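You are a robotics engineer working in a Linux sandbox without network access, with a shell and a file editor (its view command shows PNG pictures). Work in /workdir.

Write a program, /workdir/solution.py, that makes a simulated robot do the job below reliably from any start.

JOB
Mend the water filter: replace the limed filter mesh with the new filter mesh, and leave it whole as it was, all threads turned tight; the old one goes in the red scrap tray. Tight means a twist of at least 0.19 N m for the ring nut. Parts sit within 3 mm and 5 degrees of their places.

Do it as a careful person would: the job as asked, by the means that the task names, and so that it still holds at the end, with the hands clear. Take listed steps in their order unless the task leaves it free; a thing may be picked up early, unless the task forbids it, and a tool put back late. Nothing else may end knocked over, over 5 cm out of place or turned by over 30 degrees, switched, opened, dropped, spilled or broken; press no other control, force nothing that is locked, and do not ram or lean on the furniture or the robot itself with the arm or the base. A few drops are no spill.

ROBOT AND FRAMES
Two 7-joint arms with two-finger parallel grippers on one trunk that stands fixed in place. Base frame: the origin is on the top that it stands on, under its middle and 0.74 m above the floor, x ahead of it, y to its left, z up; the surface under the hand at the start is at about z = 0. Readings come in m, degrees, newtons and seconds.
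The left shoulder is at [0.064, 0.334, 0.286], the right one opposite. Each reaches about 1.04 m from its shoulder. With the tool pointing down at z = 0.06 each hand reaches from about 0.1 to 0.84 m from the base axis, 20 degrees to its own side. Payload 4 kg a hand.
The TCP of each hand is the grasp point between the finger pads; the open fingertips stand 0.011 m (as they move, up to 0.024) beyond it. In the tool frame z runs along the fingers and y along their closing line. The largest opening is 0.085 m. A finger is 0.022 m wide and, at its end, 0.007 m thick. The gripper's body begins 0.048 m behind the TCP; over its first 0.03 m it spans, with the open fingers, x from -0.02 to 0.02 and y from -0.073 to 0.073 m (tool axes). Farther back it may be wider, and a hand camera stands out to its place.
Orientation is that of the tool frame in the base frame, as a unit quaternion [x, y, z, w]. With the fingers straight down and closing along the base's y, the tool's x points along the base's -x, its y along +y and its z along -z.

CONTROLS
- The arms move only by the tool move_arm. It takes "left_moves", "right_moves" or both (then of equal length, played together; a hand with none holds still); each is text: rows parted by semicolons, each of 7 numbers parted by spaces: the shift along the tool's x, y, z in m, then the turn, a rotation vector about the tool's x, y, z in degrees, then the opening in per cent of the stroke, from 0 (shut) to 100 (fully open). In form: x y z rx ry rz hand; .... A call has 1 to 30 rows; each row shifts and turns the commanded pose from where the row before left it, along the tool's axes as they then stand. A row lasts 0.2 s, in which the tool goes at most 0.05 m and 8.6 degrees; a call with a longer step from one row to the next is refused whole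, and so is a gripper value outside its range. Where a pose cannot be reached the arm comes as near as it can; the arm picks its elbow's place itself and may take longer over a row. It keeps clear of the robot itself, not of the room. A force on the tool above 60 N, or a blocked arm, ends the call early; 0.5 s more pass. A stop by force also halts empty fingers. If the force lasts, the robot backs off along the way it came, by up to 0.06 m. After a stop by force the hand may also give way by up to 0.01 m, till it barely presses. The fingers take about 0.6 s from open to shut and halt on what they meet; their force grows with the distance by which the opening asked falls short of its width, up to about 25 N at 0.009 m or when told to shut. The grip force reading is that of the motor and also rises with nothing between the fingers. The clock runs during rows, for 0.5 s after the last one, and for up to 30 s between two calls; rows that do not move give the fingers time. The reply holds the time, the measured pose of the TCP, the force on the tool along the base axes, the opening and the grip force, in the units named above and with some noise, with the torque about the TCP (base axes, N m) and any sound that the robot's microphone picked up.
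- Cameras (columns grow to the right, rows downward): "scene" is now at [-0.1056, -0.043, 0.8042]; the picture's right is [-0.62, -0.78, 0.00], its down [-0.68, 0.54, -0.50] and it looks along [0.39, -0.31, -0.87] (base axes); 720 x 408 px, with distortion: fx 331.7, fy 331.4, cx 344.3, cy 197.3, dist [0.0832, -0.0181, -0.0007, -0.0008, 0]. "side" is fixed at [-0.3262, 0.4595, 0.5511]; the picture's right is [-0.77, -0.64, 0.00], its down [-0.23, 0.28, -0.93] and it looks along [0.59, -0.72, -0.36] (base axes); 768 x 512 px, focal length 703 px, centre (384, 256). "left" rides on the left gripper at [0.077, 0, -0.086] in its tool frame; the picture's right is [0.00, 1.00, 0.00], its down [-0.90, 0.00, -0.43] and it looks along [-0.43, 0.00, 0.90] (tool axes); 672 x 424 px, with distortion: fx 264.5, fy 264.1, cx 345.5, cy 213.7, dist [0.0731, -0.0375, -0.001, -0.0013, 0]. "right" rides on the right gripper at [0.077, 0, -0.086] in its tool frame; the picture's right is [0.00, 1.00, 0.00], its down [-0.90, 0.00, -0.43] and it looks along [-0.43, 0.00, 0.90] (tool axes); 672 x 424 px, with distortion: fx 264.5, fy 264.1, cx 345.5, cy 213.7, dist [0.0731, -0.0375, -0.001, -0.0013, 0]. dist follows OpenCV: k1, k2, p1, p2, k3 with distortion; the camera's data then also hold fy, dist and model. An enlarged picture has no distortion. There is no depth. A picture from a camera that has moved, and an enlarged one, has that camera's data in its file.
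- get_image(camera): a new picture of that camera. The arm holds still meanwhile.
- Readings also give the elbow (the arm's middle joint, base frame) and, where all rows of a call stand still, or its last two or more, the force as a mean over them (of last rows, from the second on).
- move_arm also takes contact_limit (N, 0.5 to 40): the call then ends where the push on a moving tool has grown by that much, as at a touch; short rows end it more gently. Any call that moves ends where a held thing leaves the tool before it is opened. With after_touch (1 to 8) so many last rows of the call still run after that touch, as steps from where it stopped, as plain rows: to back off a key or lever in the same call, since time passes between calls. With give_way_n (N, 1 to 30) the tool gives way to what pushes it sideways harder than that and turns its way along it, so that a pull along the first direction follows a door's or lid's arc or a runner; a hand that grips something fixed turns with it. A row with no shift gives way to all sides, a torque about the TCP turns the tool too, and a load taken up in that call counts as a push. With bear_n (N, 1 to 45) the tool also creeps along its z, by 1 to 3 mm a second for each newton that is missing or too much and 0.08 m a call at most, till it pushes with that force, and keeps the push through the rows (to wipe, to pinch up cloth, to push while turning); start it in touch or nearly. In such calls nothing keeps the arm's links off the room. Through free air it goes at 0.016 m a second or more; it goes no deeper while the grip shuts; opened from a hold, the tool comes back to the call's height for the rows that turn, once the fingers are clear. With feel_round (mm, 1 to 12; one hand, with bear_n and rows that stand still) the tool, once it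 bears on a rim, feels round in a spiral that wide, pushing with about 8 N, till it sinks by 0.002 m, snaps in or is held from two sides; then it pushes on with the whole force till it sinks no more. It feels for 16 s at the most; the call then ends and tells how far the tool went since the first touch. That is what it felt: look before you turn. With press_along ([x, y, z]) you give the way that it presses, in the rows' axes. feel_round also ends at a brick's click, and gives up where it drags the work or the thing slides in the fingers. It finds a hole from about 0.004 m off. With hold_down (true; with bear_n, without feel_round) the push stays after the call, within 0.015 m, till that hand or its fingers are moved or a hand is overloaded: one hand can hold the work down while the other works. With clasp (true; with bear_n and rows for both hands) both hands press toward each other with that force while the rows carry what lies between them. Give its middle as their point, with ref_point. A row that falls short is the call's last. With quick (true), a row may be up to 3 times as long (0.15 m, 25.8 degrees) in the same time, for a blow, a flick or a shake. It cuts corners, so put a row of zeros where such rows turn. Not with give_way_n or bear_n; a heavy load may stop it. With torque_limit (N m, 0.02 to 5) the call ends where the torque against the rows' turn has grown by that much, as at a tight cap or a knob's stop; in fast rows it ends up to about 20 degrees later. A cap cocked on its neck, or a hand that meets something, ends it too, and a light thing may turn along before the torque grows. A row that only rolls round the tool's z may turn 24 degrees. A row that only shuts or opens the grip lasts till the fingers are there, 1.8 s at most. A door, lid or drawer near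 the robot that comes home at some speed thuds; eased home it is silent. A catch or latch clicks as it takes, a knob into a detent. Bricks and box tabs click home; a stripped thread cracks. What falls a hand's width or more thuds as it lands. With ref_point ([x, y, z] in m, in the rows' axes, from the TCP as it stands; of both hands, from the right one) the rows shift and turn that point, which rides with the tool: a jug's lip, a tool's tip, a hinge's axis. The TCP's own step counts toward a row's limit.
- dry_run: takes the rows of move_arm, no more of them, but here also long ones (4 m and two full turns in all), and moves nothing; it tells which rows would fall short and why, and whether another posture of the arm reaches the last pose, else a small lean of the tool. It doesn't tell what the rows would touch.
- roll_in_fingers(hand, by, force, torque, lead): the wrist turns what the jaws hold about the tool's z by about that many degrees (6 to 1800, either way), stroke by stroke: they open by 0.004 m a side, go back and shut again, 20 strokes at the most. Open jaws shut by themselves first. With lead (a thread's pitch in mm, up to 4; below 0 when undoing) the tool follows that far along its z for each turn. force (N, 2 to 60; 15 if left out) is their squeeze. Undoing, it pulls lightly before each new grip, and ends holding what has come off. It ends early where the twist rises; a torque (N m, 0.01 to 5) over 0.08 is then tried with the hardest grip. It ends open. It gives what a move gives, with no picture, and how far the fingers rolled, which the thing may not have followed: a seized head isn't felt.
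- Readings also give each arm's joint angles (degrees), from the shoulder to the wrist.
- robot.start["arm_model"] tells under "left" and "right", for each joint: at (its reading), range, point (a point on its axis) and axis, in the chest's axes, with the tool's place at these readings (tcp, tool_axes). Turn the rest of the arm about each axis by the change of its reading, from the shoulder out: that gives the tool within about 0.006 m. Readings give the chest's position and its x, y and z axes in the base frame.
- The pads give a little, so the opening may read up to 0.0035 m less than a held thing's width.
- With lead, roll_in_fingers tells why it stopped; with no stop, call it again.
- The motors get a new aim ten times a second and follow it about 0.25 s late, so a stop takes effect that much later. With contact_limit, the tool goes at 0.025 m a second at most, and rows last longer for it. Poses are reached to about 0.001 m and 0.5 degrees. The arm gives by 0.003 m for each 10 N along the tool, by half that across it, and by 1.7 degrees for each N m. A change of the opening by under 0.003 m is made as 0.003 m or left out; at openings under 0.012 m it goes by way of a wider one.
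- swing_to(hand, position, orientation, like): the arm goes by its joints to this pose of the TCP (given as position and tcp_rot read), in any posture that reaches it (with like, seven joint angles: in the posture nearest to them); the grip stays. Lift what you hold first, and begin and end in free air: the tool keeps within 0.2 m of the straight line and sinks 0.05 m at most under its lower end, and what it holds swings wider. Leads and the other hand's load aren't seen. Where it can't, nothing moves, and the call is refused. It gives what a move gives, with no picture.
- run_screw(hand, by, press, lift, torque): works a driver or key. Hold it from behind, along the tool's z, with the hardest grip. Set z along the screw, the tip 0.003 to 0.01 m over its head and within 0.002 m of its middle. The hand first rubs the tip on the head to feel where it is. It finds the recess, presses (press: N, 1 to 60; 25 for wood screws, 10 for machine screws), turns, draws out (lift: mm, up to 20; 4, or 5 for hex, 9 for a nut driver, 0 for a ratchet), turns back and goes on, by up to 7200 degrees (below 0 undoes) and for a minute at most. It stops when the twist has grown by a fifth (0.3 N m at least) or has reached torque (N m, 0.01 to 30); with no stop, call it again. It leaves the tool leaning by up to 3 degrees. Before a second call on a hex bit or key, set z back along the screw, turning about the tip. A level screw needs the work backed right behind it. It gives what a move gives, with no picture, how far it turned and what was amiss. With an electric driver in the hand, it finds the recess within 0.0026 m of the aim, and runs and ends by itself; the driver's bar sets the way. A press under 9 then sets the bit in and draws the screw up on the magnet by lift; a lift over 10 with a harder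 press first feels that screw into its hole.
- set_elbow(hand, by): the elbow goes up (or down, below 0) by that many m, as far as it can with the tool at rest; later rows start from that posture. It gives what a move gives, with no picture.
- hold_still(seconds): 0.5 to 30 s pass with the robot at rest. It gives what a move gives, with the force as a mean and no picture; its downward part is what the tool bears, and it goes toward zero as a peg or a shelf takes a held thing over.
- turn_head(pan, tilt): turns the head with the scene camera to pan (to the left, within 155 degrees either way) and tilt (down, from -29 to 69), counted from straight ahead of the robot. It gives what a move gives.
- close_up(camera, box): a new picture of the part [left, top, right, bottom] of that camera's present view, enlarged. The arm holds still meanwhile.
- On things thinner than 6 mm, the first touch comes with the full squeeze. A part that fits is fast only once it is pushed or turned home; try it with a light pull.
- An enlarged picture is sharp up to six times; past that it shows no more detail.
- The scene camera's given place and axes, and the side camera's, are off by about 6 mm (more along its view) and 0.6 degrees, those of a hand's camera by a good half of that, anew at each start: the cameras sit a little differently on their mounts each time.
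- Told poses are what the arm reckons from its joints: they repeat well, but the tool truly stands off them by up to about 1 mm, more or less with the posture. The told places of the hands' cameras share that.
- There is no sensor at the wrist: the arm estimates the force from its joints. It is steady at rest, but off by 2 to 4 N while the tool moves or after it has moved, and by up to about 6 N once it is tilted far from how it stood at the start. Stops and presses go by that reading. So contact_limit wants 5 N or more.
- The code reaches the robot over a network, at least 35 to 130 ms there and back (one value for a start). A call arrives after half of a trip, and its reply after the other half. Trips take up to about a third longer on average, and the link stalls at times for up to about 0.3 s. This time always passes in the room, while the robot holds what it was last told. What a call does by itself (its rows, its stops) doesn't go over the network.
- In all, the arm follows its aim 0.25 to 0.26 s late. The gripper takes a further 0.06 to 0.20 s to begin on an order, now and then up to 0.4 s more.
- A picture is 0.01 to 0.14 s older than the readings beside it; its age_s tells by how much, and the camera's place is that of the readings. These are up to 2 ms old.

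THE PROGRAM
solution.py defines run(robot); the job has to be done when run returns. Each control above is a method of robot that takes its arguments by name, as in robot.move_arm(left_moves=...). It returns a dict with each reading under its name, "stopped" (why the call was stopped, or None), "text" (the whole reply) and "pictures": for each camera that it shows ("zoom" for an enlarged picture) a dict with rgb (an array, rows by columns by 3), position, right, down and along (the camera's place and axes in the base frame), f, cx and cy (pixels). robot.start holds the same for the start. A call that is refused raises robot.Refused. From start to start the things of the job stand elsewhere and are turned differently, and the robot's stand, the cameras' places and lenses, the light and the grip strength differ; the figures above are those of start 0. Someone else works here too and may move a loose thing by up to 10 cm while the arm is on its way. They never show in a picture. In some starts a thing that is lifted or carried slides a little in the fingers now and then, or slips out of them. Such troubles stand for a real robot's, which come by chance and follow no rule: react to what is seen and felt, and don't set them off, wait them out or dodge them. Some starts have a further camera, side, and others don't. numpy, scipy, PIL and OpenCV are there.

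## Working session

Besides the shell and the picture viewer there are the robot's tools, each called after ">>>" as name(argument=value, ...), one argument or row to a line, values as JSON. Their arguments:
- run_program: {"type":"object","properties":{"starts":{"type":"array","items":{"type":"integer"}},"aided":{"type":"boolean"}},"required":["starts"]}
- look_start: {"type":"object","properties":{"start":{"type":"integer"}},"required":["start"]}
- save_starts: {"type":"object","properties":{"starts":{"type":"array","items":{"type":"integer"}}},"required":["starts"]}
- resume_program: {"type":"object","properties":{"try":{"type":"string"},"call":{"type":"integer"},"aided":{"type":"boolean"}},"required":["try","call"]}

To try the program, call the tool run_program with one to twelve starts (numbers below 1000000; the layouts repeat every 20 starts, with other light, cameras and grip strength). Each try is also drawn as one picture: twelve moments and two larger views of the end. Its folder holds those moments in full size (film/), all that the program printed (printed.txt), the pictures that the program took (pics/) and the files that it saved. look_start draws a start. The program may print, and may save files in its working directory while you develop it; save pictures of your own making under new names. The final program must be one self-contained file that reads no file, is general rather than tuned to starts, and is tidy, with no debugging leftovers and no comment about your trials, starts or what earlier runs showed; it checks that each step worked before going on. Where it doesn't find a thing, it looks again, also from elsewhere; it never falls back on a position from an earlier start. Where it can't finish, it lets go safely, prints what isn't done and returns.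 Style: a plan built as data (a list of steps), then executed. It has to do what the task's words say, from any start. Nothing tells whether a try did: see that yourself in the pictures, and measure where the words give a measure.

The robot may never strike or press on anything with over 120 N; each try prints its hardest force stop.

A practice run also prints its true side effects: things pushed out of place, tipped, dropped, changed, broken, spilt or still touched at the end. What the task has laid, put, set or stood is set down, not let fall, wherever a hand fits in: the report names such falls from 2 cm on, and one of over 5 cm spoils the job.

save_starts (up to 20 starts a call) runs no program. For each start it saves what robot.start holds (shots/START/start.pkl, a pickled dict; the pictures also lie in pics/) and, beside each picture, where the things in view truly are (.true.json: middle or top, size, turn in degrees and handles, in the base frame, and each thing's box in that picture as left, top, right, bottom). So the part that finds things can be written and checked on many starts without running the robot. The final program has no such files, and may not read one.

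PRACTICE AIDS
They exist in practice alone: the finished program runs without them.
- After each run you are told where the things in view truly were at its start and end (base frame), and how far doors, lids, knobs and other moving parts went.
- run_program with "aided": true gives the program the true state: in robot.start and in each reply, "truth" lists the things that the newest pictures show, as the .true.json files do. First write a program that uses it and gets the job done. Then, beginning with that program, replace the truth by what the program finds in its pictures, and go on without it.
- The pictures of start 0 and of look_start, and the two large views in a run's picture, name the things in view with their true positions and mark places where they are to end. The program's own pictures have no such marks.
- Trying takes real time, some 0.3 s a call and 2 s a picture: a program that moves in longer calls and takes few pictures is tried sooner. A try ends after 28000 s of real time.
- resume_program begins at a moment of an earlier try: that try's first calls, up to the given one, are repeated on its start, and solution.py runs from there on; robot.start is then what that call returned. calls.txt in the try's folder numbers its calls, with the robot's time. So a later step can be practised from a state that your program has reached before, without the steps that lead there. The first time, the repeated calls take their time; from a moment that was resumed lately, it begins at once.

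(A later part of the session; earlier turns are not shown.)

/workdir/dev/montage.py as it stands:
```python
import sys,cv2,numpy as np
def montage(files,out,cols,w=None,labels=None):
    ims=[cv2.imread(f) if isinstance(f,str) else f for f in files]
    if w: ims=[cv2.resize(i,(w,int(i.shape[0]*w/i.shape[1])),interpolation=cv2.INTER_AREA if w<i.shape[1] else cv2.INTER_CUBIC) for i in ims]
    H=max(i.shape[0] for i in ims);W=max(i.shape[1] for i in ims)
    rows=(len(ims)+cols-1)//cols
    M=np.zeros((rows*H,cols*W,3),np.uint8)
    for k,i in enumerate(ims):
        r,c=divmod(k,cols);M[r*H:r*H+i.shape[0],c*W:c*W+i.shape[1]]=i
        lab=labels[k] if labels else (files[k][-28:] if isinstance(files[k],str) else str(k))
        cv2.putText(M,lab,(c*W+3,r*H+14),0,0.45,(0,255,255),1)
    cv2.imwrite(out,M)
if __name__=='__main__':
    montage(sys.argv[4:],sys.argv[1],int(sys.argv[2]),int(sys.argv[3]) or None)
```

View /workdir/view/a.png

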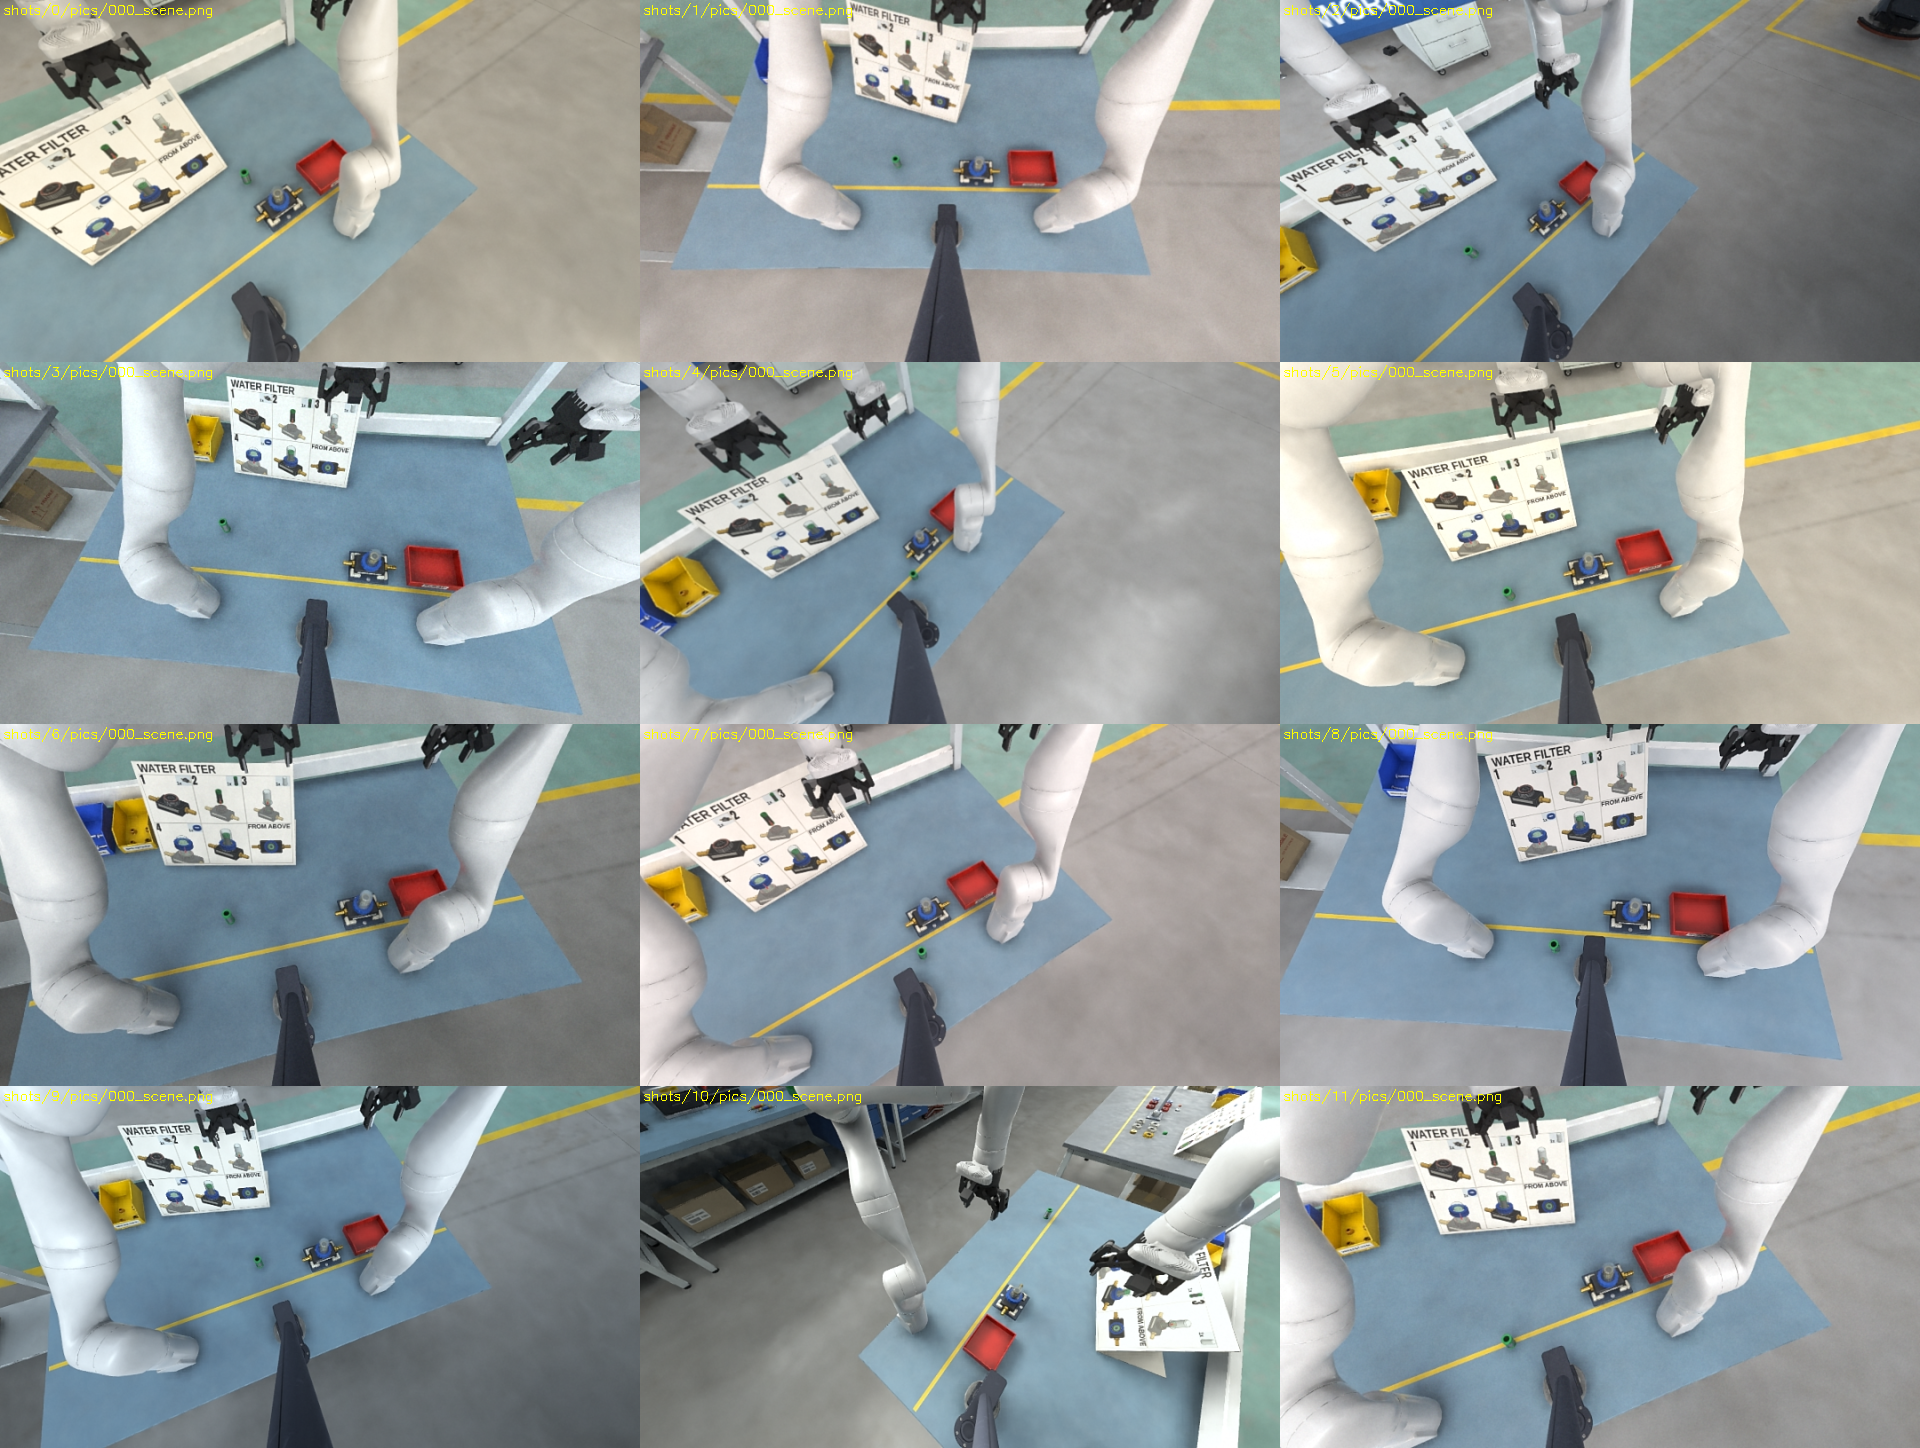

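View /workdir/view/b.png

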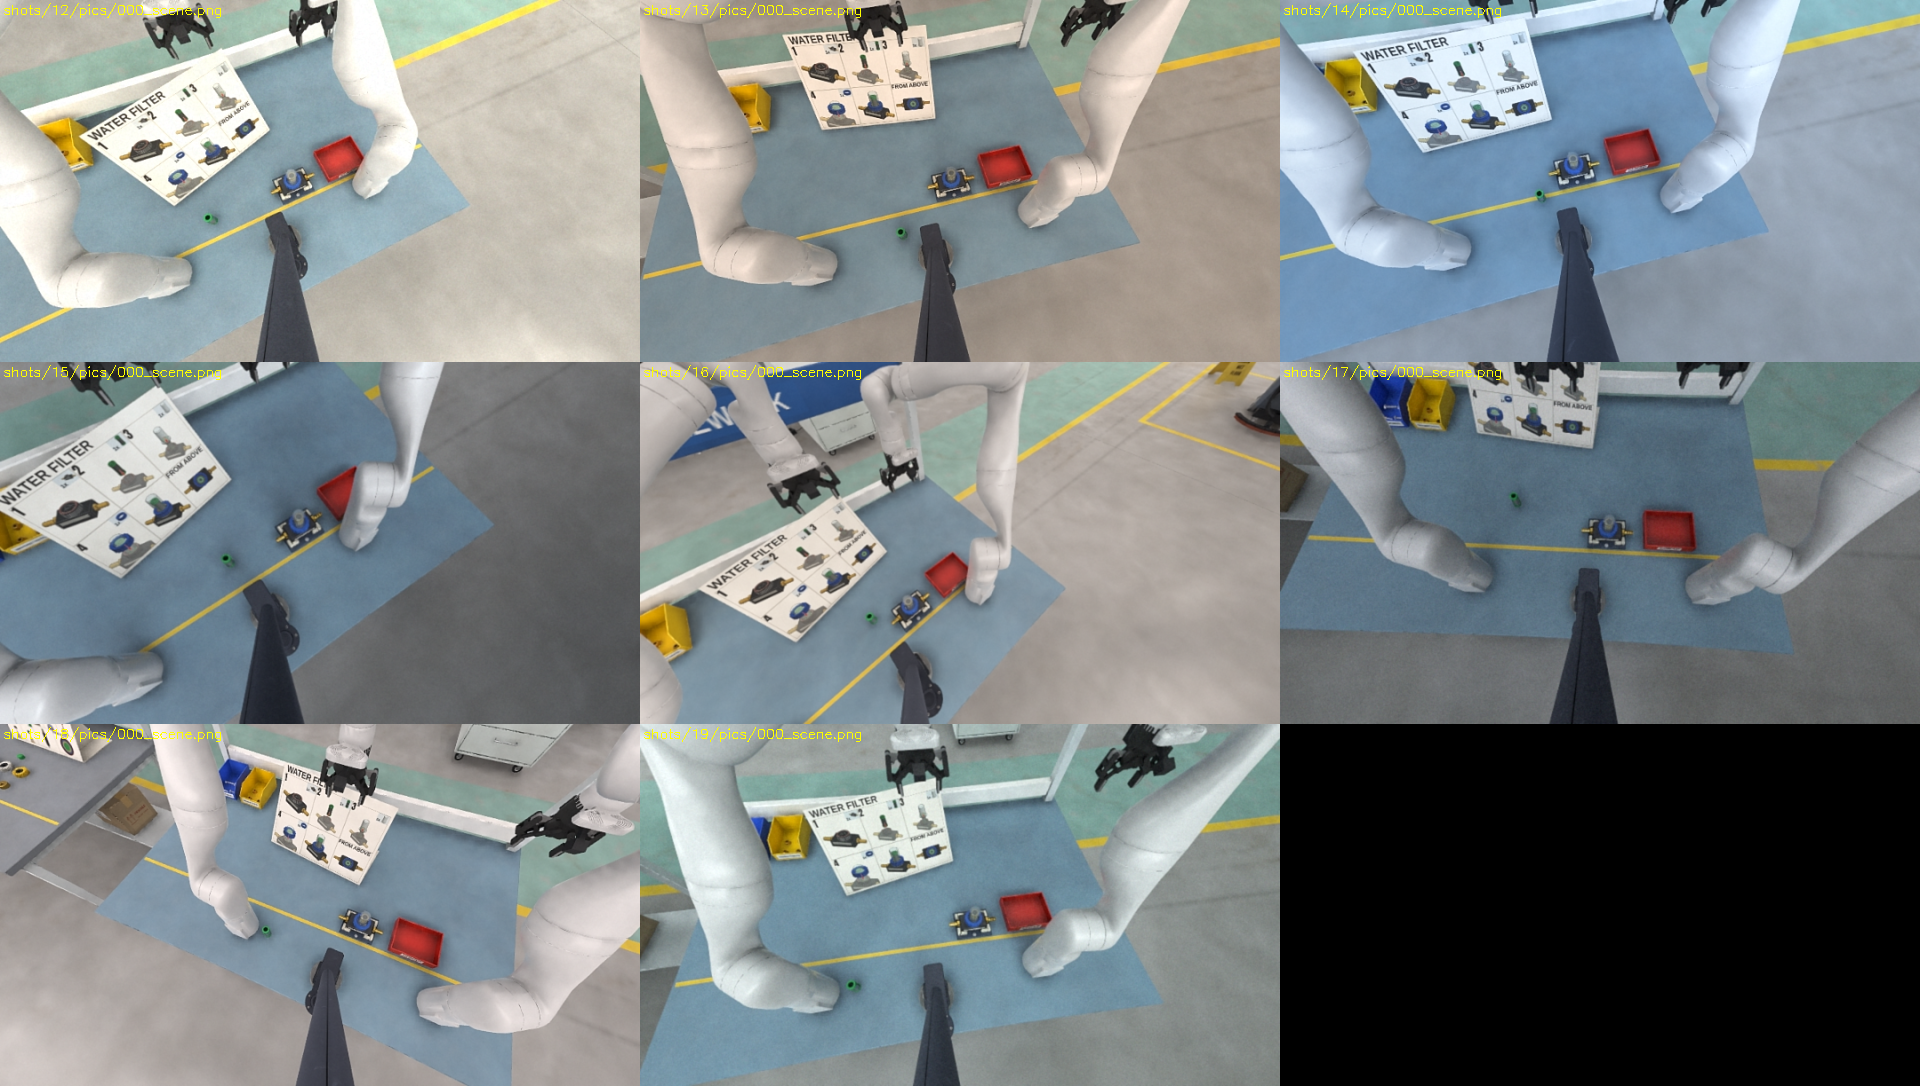

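View /workdir/view/c.png

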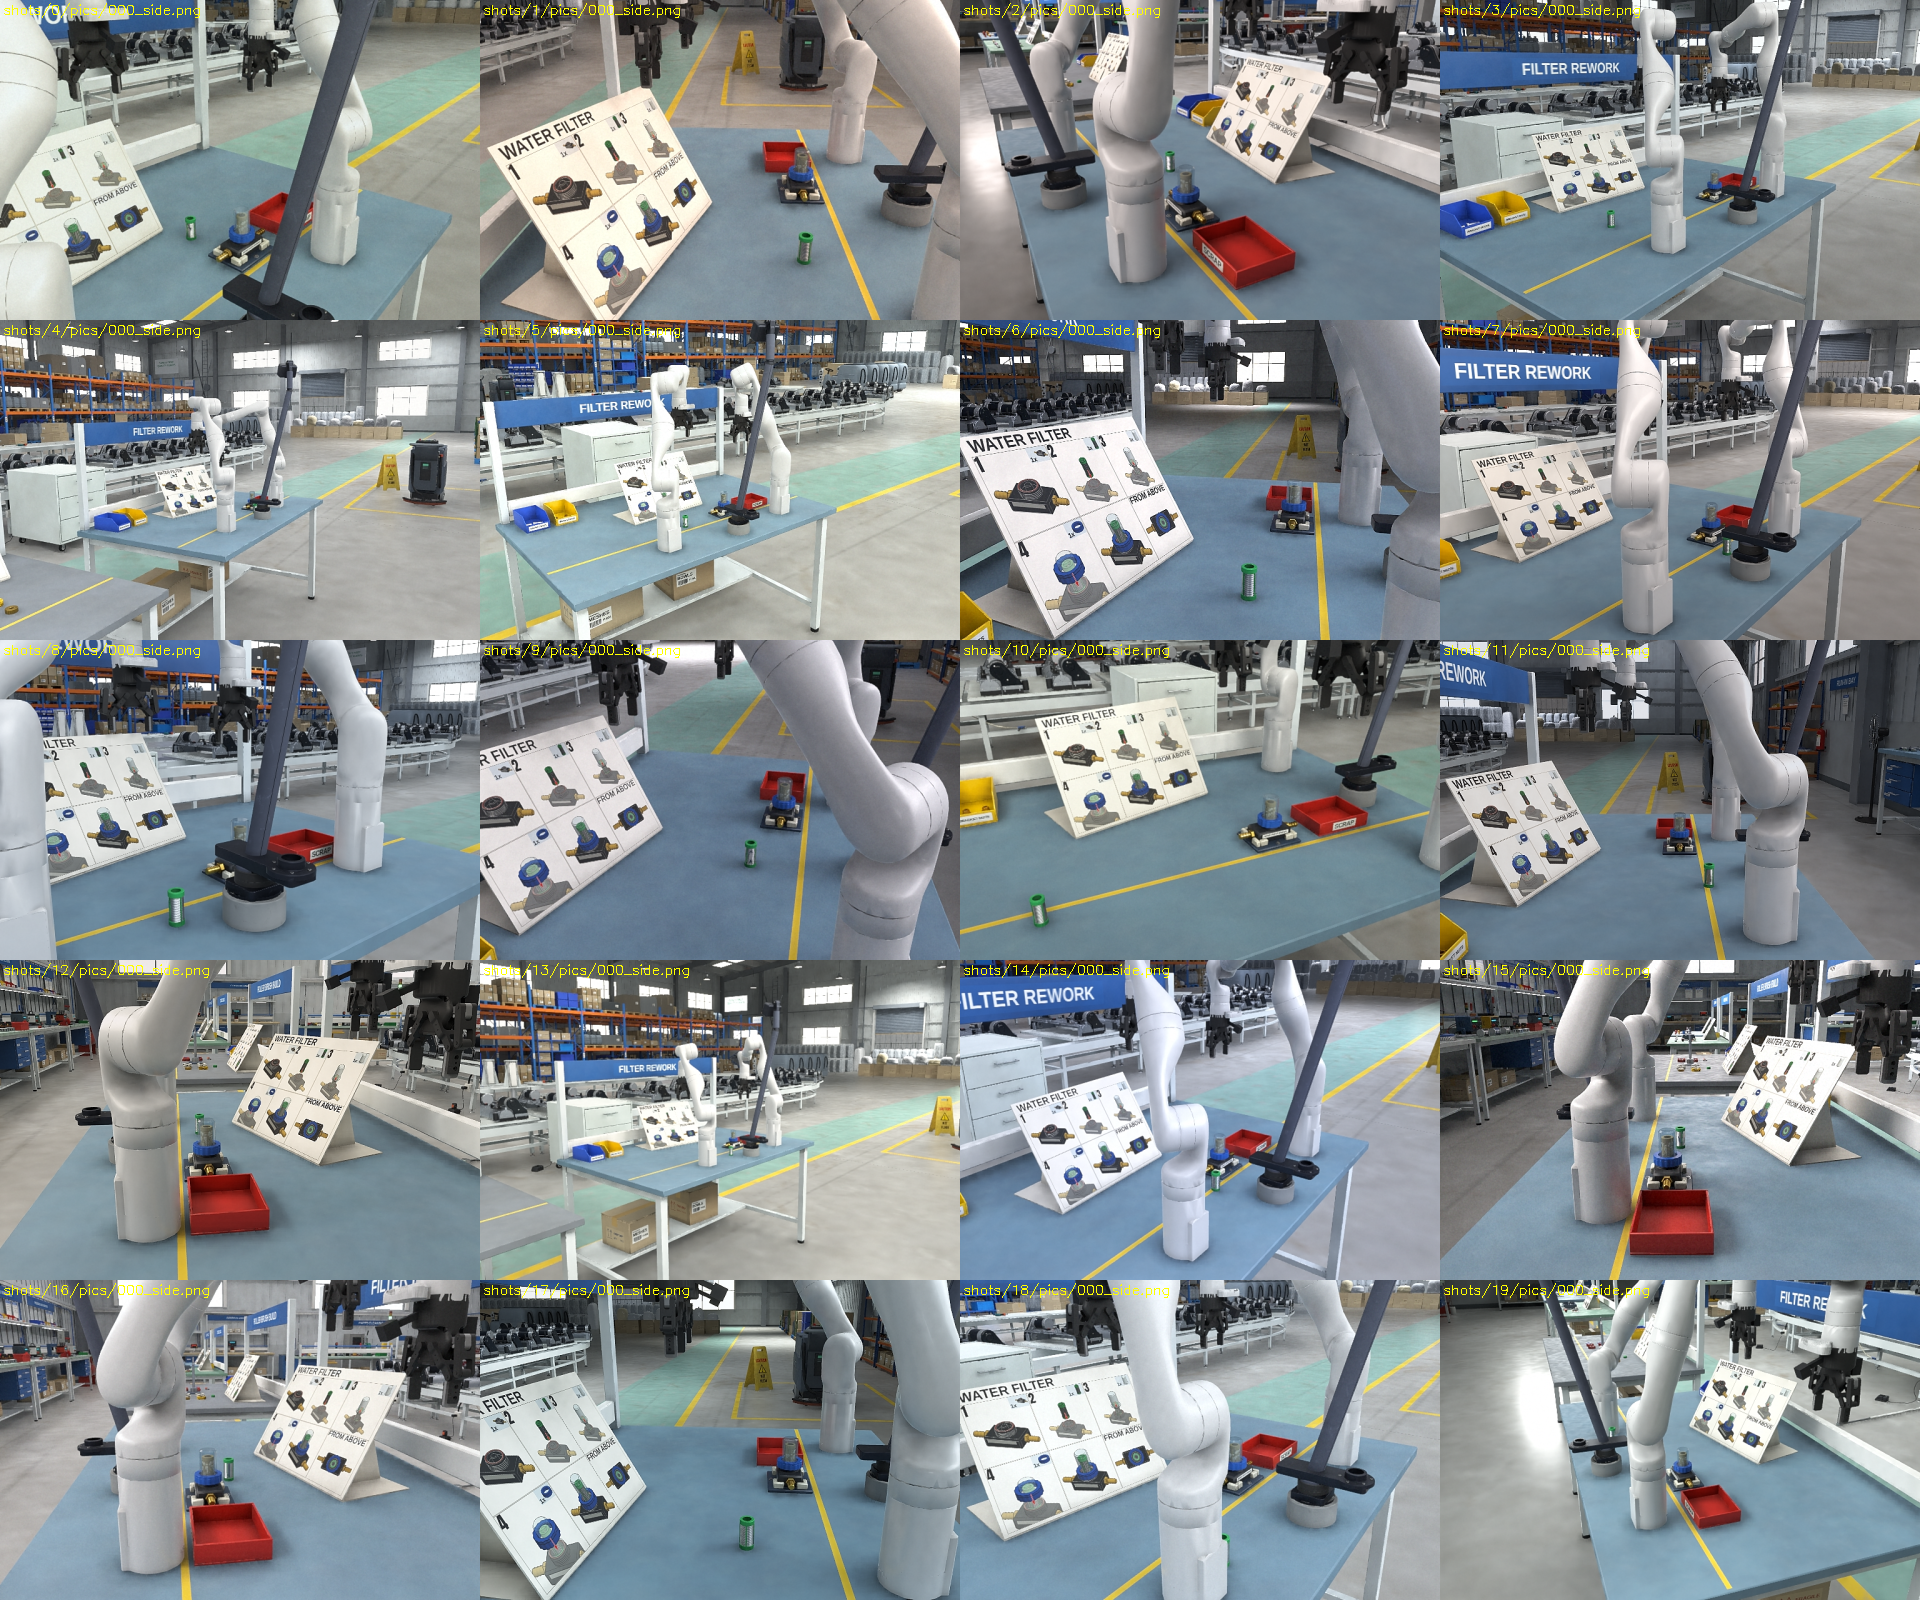

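```bash
cd /workdir; cat > dev/base.py <<'E'
import numpy as np, cv2, time
from scipy.spatial.transform import Rotation as Rot
np.set_printoptions(precision=4,suppress=True,linewidth=200)
def down(yaw):
    # tool pointing down; yaw 0 = start orientation
    return Rot.from_euler('z',yaw,degrees=True)*Rot.from_quat([0,1,0,0])
class Bot:
    def __init__(s,robot):
        s.r=robot; s.last=robot.start; s.grip={h:100. for h in('left','right')}
        for h in s.grip: s.grip[h]=min(100,s.last[h+'_gripper_width']/0.085*100)
    def call(s,name,**k):
        o=getattr(s.r,name)(**k)
        if 'left_position' in o: s.last=o
        return o
    def pos(s,h): return np.array(s.last[h+'_position'])
    def rot(s,h): return Rot.from_quat(s.last[h+'_tcp_rot'])
    def rows(s,h,p,R=None,step=0.04,ang=8,grip=None,p0=None,R0=None):
        p0=s.pos(h) if p0 is None else p0;R0=s.rot(h) if R0 is None else R0
        R=R0 if R is None else R
        if grip is not None: s.grip[h]=grip
        rv=(R0.inv()*R).as_rotvec(degrees=True)
        n=max(1,int(np.ceil(max(np.linalg.norm(p-p0)/step,np.linalg.norm(rv)/ang))))
        out=[]
        for i in range(n):
            Ri=R0*Rot.from_rotvec(rv*i/n,degrees=True)
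            out.append([*Ri.inv().apply((p-p0)/n),*(rv/n),s.grip[h]])
        return out
    def text(s,rows): return '; '.join(' '.join(f'{v:.5f}' for v in r) for r in rows)
    def play(s,h,rows,**k):
        for i in range(0,len(rows),30):
            o=s.call('move_arm',**{h+'_moves':s.text(rows[i:i+30])},**k)
            if o['stopped']: print('STOP',o['stopped']);break
        return o
    def go(s,h,p,R=None,step=0.04,ang=8,grip=None,**k):
        p=np.array(p,float)
        o=s.play(h,s.rows(h,p,R,step,ang,grip),**k)
        s.show(h,'go %s'%p)
        return o
    def setgrip(s,h,g):
        s.grip[h]=g
        o=s.play(h,[[0,0,0,0,0,0,g]]); s.show(h,'grip %s'%g); return o
    def show(s,h,tag=''):
        o=s.last
        print(f"t={o['t']:.1f} {h} {tag} -> p",s.pos(h),'rpy',(down(0).inv()*s.rot(h)).as_rotvec(degrees=True).round(1),'F',o[h+'_wrist_force'],'M',o[h+'_moment'],'w',o[h+'_gripper_width'],'gf',o[h+'_gripper_force'],'j',o[h+'_joint angles'])
def extra(o):
    return [l for l in o['text'].split('\n') if not l.startswith(('left_','right_','chest','head pan','t:'))]
def truth(o):
    t=o.get('truth')
    if t is None: return {}
    if isinstance(t,dict): t=t.get('things',t)
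    return {x['name']:x for x in t}
def project(pic,P):
    d=np.array(P,float)-pic['position']
    z=d@pic['along'];x=d@pic['right']/z;y=d@pic['down']/z
    k=pic.get('dist')
    if k is not None:
        r2=x*x+y*y;g=1+k[0]*r2+k[1]*r2*r2
        x,y=x*g+2*k[2]*x*y+k[3]*(r2+2*x*x),y*g+k[2]*(r2+2*y*y)+2*k[3]*x*y
    return np.stack([pic['cx']+pic['f']*x,pic['cy']+pic.get('fy',pic['f'])*y],-1)
E
cat > dev/e1.py <<'E'
def run(robot):
    b=Bot(robot)
    print(robot.start.get('truth'))
    T=truth(robot.start)
    c=np.array(T['ring nut']['centre'])
    def zoom(cam,P,half):
        pic=b.call('get_image',camera=cam)['pictures'][cam]
        u=project(pic,P)
        o=b.call('close_up',camera=cam,box=[int(u[0]-half*1.5),int(u[1]-half),int(u[0]+half*1.5),int(u[1]+half)])
        print({k:(v if k!='rgb' else v.shape) for k,v in o['pictures']['zoom'].items()}, o.keys())
    zoom('side',c,60)
    zoom('side',T['new filter mesh']['centre'],45)
    zoom('scene',c,36)
    zoom('scene',T['leaflet']['centre'],80)
    o=b.go('right',[c[0]+0.05,c[1],0.25],down(0))
    print(o['text'],o.keys(),o['pictures'].keys())
    o=b.go('right',[c[0],c[1],0.15],down(0))
    zoom('right',c,70)
    o=b.go('right',[c[0]+0.077,c[1],0.15],down(0))
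    zoom('right',c,70)
    o=b.go('right',[c[0],c[1],0.09],down(0))
    zoom('right',c,90)
E
cat dev/base.py dev/e1.py > solution.py
```

```text
(no output)
```

>>> run_program(
  starts=[1],
  aided=true,
)

```text
start 1: the program crashed; ended at 1 s after 8 calls; force stops 0; side effects: none; picture: runs/002_start1/film.png
truly, at the start (base frame, m): new filter mesh middle [0.243, 0.177, 0.027], turned -146.0 degrees; filter bowl middle [0.215, -0.1, 0.079], turned -90.0 degrees; ring nut middle [0.215, -0.1, 0.052], turned -90.0 degrees; limed filter mesh middle [0.215, -0.1, 0.07], turned -90.0 degrees; red scrap tray top [0.23, -0.29, 0.004], turned -90.0 degrees; leaflet middle [0.576, 0.14, 0.133], turned -108.0 degrees; filter head middle [0.215, -0.1, 0.032], turned -90.0 degrees; scrap tray middle [0.23, -0.29, 0.018], turned -90.0 degrees
truly, at the end (base frame, m): new filter mesh middle [0.243, 0.177, 0.027], turned -146.0 degrees; filter bowl middle [0.215, -0.1, 0.079], turned -90.0 degrees; ring nut middle [0.215, -0.1, 0.052], turned -90.0 degrees; limed filter mesh middle [0.215, -0.1, 0.07], turned -90.0 degrees; red scrap tray top [0.23, -0.29, 0.004], turned -90.0 degrees; leaflet middle [0.576, 0.14, 0.133], turned -108.0 degrees; filter head middle [0.215, -0.1, 0.032], turned -90.0 degrees; scrap tray middle [0.23, -0.29, 0.018], turned -90.0 degrees
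[0.025, 0.025, 0.054], 'yaw': -90.0, 'tilt': 0, 'foot_top_z': [0.043, 0.097]}, {'name': 'red scrap tray', 'top': [0.23, -0.29, 0.004], 'size': [0.14, 0.11], 'yaw': -90.0}, {'name': 'leaflet', 'centre': [0.576, 0.14, 0.133], 'size': [0.42, 0.193, 0.265], 'yaw': -108.0, 'tilt': 0, 'foot_top_z': [0.0, 0.265]}, {'name': 'filter head', 'centre': [0.215, -0.1, 0.032], 'size': [0.16, 0.056, 0.047], 'yaw': -90.0, 'tilt': 0, 'foot_top_z': [0.008, 0.055]}, {'name': 'scrap tray', 'centre': [0.23, -0.29, 0.018], 'size': [0.15, 0.12, 0.035], 'yaw': -90.0, 'tilt': 0, 'foot_top_z': [0.0, 0.035]}]
{'position': array([0.3681, 0.8175, 0.4588]), 'right': array([-0.9991, -0.0426,  0.    ]), 'down': array([-0.0161,  0.3781, -0.9256]), 'along': array([ 0.0394, -0.9248, -0.3785]), 'f': 2886.2, 'cx': -170.7, 'cy': 166.4, 'age_s': 0.029, 'rgb': (512, 768, 3)} dict_keys(['stopped', 'text', '4.27 times; it has an f, cx and cy of its own', 'truth', 'pictures'])
{'position': array([0.3681, 0.8175, 0.4588]), 'right': array([-0.9991, -0.0426,  0.    ]), 'down': array([-0.0161,  0.3781, -0.9256]), 'along': array([ 0.0394, -0.9248, -0.3785]), 'f': 3848.2, 'cx': -392.5, 'cy': -557.5, 'age_s': 0.042, 'rgb': (512, 768, 3)} dict_keys(['stopped', 'text', '5.69 times; it has an f, cx and cy of its own', 'truth', 'pictures'])
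{'position': array([-0.1015,  0.0012,  0.7933]), 'right': array([ 0.0199, -0.9998,  0.    ]), 'down': array([-0.9319, -0.0185, -0.3624]), 'along': array([ 0.3623,  0.0072, -0.932 ]), 'f': 1573.9, 'cx': 151.9, 'cy': 258.5, 'age_s': 0.047, 'rgb': (411, 720, 3)} dict_keys(['stopped', 'text', '5.73 times; it has an f, cx and cy of its own', 'truth', 'pictures'])
Traceback (most recent call last):
  File "solution.py", line 73, in run
    zoom('scene',T['leaflet']['centre'],80)
    ~~~~^^^^^^^^^^^^^^^^^^^^^^^^^^^^^^^^^^^
  File "solution.py", line 68, in zoom
    o=b.call('close_up',camera=cam,box=[int(u[0]-half*1.5),int(u[1]-half),int(u[0]+half*1.5),int(u[1]+half)])
  File "solution.py", line 12, in call
    o=getattr(s.r,name)(**k)
Refused: -10 is not a number from 0 to 408
```

```bash
cd /workdir; cat >> dev/base.py <<'E'
def zoom(b,cam,P,half,pic=None):
    if pic is None: pic=b.call('get_image',camera=cam)['pictures'][cam]
    u=project(pic,P);H,W=pic['rgb'].shape[:2]
    hw=half*W/H
    l=int(np.clip(u[0]-hw,0,W-2*hw));t=int(np.clip(u[1]-half,0,H-2*half))
    return b.call('close_up',camera=cam,box=[l,t,int(l+2*hw),int(t+2*half)])['pictures']['zoom']
E
cat > dev/e1.py <<'E'
def run(robot):
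    b=Bot(robot)
    T=truth(robot.start)
    c=np.array(T['ring nut']['centre'])
    zoom(b,'side',c+[0,0,.01],50)
    zoom(b,'side',T['leaflet']['centre'],170)
    zoom(b,'scene',T['leaflet']['centre'],100)
    o=b.go('right',[c[0]+0.05,c[1],0.25],down(0))
    print(o['text'],o.keys(),o['pictures'].keys())
    o=b.go('right',[c[0],c[1],0.15],down(0))
    zoom(b,'right',c,70)
    o=b.go('right',[c[0]+0.077,c[1],0.15],down(0))
    zoom(b,'right',c,70)
    o=b.go('right',[c[0],c[1],0.15],down(0))
    o=b.go('right',[c[0],c[1],0.09],down(0))
    zoom(b,'right',c,90)
    zoom(b,'side',c+[0,0,.03],60)
    o=b.go('right',[c[0],c[1],0.07],down(0))
    zoom(b,'side',c+[0,0,.03],60)
    o=b.go('right',[c[0],c[1],0.2],down(0))
E
cat dev/base.py dev/e1.py > solution.py
```

```text
(no output)
```

>>> run_program(
  starts=[1],
  aided=true,
)

```text
start 1: the program ran to its end; ended at 10 s after 23 calls; force stops 0; side effects: none; picture: runs/003_start1/film.png
truly, at the start (base frame, m): new filter mesh middle [0.243, 0.177, 0.027], turned -146.0 degrees; filter bowl middle [0.215, -0.1, 0.079], turned -90.0 degrees; ring nut middle [0.215, -0.1, 0.052], turned -90.0 degrees; limed filter mesh middle [0.215, -0.1, 0.07], turned -90.0 degrees; red scrap tray top [0.23, -0.29, 0.004], turned -90.0 degrees; leaflet middle [0.576, 0.14, 0.133], turned -108.0 degrees; filter head middle [0.215, -0.1, 0.032], turned -90.0 degrees; scrap tray middle [0.23, -0.29, 0.018], turned -90.0 degrees
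truly, at the end (base frame, m): new filter mesh middle [0.243, 0.177, 0.027], turned -146.0 degrees; filter bowl middle [0.215, -0.1, 0.079], turned -90.0 degrees; ring nut middle [0.215, -0.1, 0.052], turned -90.0 degrees; limed filter mesh middle [0.215, -0.1, 0.07], turned -90.0 degrees; red scrap tray top [0.23, -0.29, 0.004], turned -90.0 degrees; filter head middle [0.215, -0.1, 0.032], turned -90.0 degrees; scrap tray middle [0.23, -0.29, 0.018], turned -90.0 degrees; leaflet middle [0.576, 0.14, 0.133], turned -108.0 degrees
6, 109.6, 115.4, -37.1, 81.7, -175.5]
t: 3.4
left_position: [0.5428, -0.023, 0.2891]
left_tcp_rot: [0.001, 1.0, -0.001, 0.0]
left_wrist_force: [0.2, 0.1, 0.2]
left_moment: [0.0, 0.01, -0.03]
left_gripper_width: 0.0851
left_gripper_force: 0.0
left_joint angles: [32.7, 42.8, -8.7, 47.0, 5.8, 90.4, 141.1]
left_elbow: [0.3031, 0.1811, 0.5949]
right_position: [0.2639, -0.0998, 0.2496]
right_tcp_rot: [0.0, 1.0, -0.003, 0.003]
right_wrist_force: [0.5, -1.3, 0.1]
right_moment: [0.37, -0.01, 0.14]
right_gripper_width: 0.0851
right_gripper_force: 0.1
right_joint angles: [116.2, 39.6, 109.6, 115.4, -37.1, 81.7, -175.5]
right_elbow: [-0.0481, -0.079, 0.6062]
right joints allow a turn about the tool's z of: [30.0, -360.0]
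chest position: [0.0, 0.0001, 0.2859]
chest axes: [[1.0, 0.0, 0.0], [0.0, 1.0, 0.0], [0.0, 0.0, 1.0]]
head pan, tilt: [1.1, 68.8] dict_keys(['stopped', 'text', 't', 'left_position', 'left_tcp_rot', 'left_wrist_force', 'left_moment', 'left_gripper_width', 'left_gripper_force', 'left_joint angles', 'left_elbow', 'right_position', 'right_tcp_rot', 'right_wrist_force', 'right_moment', 'right_gripper_width', 'right_gripper_force', 'right_joint angles', 'right_elbow', "right joints allow a turn about the tool's z of", 'chest position', 'chest axes', 'head pan, tilt', 'truth', 'pictures']) dict_keys([])
t=4.6 right go [ 0.215 -0.1    0.15 ] -> p [ 0.2149 -0.1007  0.1508] rpy [-0.3  0.3  0. ] F [0.4, -0.1, 0.3] M [0.11, 0.13, 0.07] w 0.0851 gf 0.0 j [118.8, 41.0, 98.2, 131.4, -46.3, 65.0, -173.9]
t=5.7 right go [ 0.292 -0.1    0.15 ] -> p [ 0.2926 -0.099   0.1493] rpy [0.2 0.3 0.1] F [0.5, 0.0, 0.3] M [-0.12, 0.11, -0.08] w 0.0851 gf 0.1 j [101.5, 47.1, 93.7, 123.0, -50.5, 71.0, -164.1]
t=6.8 right go [ 0.215 -0.1    0.15 ] -> p [ 0.215  -0.0999  0.1499] rpy [-0.3 -0.5 -0.3] F [-0.1, -0.2, -0.6] M [0.19, -0.05, 0.1] w 0.0851 gf 0.1 j [119.8, 41.1, 98.4, 131.8, -46.4, 64.0, -174.2]
t=7.8 right go [ 0.215 -0.1    0.09 ] -> p [ 0.2145 -0.1015  0.0901] rpy [0.3 0.2 0.2] F [0.5, 0.4, 1.1] M [-0.01, 0.04, 0.22] w 0.0851 gf 0.0 j [110.7, 44.7, 84.3, 136.2, -57.2, 56.0, -167.5]
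t=8.9 right go [ 0.215 -0.1    0.07 ] -> p [ 0.2147 -0.1001  0.0694] rpy [-0.2 -0.3  0.2] F [0.0, 0.7, 1.4] M [-0.01, 0.01, 0.15] w 0.0851 gf 0.0 j [108.1, 46.6, 80.0, 138.0, -63.2, 53.3, -163.2]
t=10.4 right go [ 0.215 -0.1    0.2  ] -> p [ 0.2164 -0.0987  0.194 ] rpy [-0.1  0.  -0.2] F [1.2, -0.3, -1.0] M [0.19, 0.11, -0.16] w 0.0851 gf 0.0 j [122.9, 42.2, 108.0, 126.4, -41.7, 74.2, -175.3]
```

```bash
cd /workdir; ls -R runs/003_start1; cat runs/003_start1/calls.txt | cut -c1-200; cd runs/003_start1/pics; python3 ../../../dev/montage.py /workdir/view/a.png 2 0 *zoom.png
```

```text
runs/003_start1:
calls.txt
film
film.png
pics
printed.txt
solution.py

runs/003_start1/film:
00_0s.png
01_0s.png
02_0s.png
03_0s.png
04_0s.png
05_0s.png
06_6s.png
07_6s.png
08_6s.png
09_6s.png
10_10s.png
11_10s.png

runs/003_start1/pics:
000_left.json
000_left.png
000_right.json
000_right.png
000_scene.json
000_scene.png
000_side.json
000_side.png
001_side.json
001_side.png
002_zoom.json
002_zoom.png
003_side.json
003_side.png
004_zoom.json
004_zoom.png
005_scene.json
005_scene.png
006_zoom.json
006_zoom.png
009_right.json
009_right.png
010_zoom.json
010_zoom.png
013_right.json
013_right.png
014_zoom.json
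014_zoom.png
017_right.json
017_right.png
018_zoom.json
018_zoom.png
019_side.json
019_side.png
020_zoom.json
020_zoom.png
022_side.json
022_side.png
023_zoom.json
023_zoom.png
1 0.1 s get_image
2 0.2 s close_up
3 0.3 s get_image
4 0.3 s close_up
5 0.4 s get_image
6 0.5 s close_up
7 3.4 s move_arm
8 4.6 s move_arm
9 4.7 s get_image
10 4.7 s close_up
11 5.7 s move_arm
12 5.8 s get_image
13 5.8 s close_up
14 6.8 s move_arm
15 7.8 s move_arm
16 7.9 s get_image
17 7.9 s close_up
18 8.0 s get_image
19 8.1 s close_up
20 8.9 s move_arm
21 8.9 s get_image
22 9.0 s close_up
23 10.4 s move_arm
```

View /workdir/view/a.png

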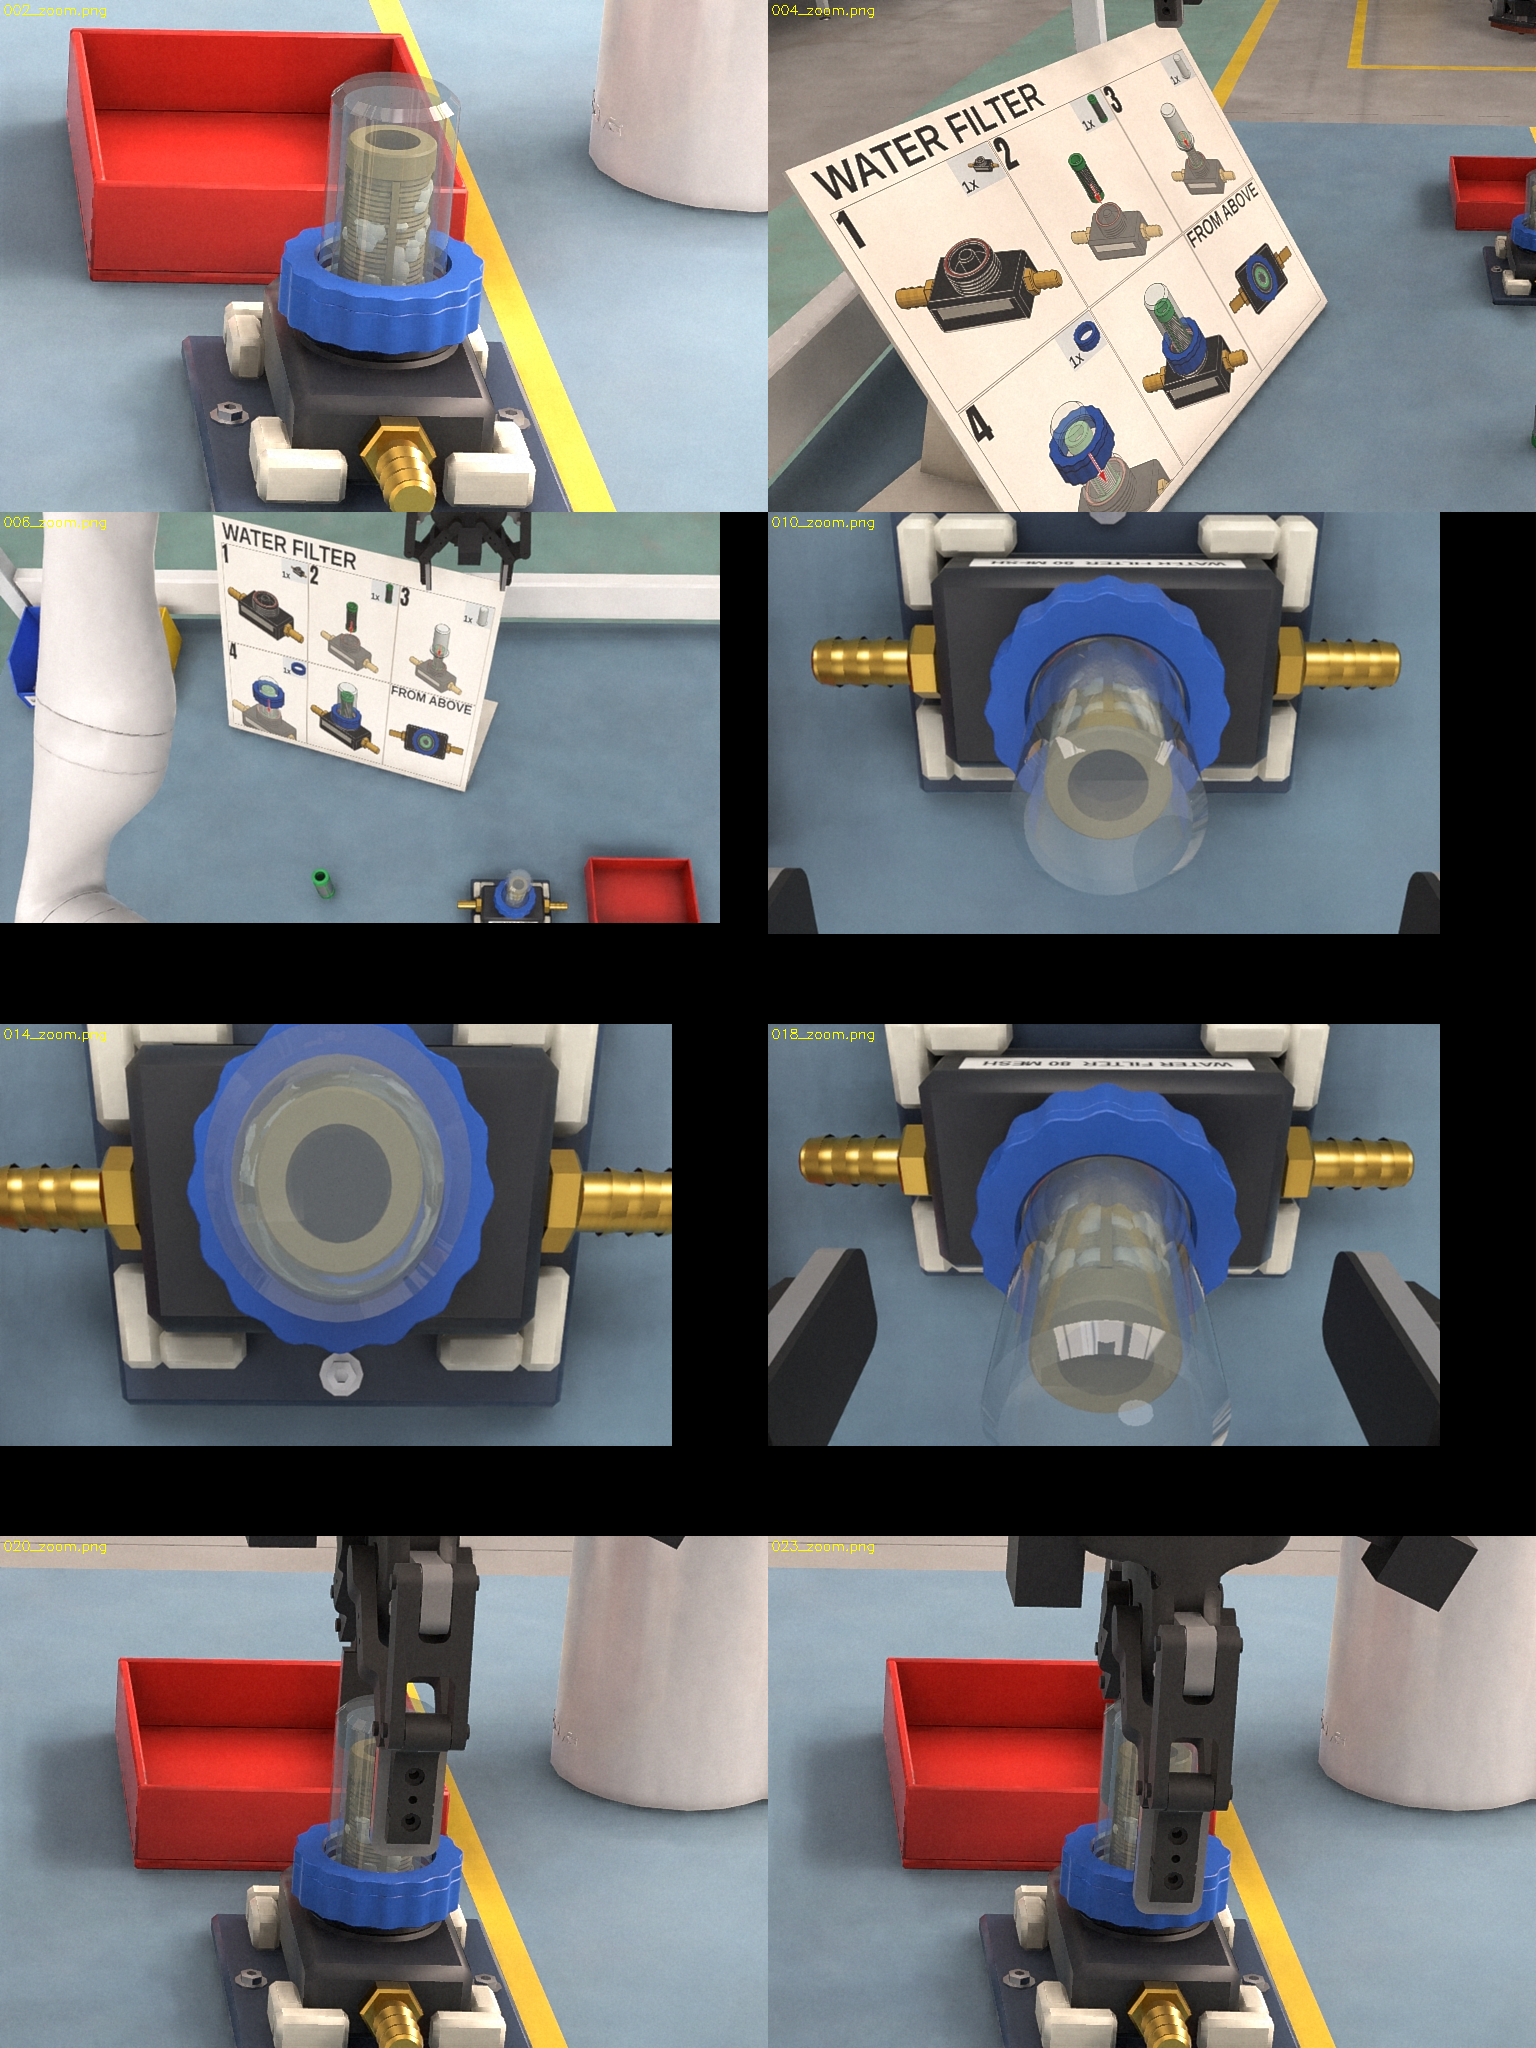

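```bash
cd /workdir; cat >> dev/base.py <<'E'
def tr(o,*names):
    T=truth(o)
    for n in names or ('ring nut','filter bowl','limed filter mesh','new filter mesh','filter head'):
        if n in T: print('   ',n,T[n]['centre'],T[n]['yaw'],T[n]['tilt'])
def settle(b,h,p,R):
    for i in range(3):
        if np.linalg.norm(b.pos(h)-p)<0.0003: break
        b.go(h,p,R)
E
cat > dev/e2.py <<'E'
def run(robot):
    b=Bot(robot);h='left'
    T=truth(robot.start)
    c=np.array(T['ring nut']['centre'])
    p=b.pos(h)
    b.go(h,[p[0],p[1],0.36],down(0))
    b.go(h,[c[0],c[1],0.30],down(-90))
    b.go(h,[c[0],c[1],0.15],down(-90))
    b.call('hold_still',seconds=1);b.show(h)
    b.go(h,[c[0],c[1],0.069],down(-90),step=0.02,grip=85)
    b.call('hold_still',seconds=1);b.show(h)
    o=b.setgrip(h,0);print(extra(o))
    b.call('hold_still',seconds=1);b.show(h)
    zoom(b,'side',c+[0,0,.03],60)
    b.call('get_image',camera=h)
    o=b.call('roll_in_fingers',hand=h,by=-360,force=25,lead=-2.0);b.show(h);print(extra(o));tr(o)
    zoom(b,'side',c+[0,0,.03],60);tr(b.call('get_image',camera=h))
    o=b.call('roll_in_fingers',hand=h,by=-360,force=25,lead=-2.0);b.show(h);print(extra(o));tr(o)
    zoom(b,'side',c+[0,0,.03],60);tr(b.call('get_image',camera=h))
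E
cat dev/base.py dev/e2.py > solution.py
```

```text
(no output)
```

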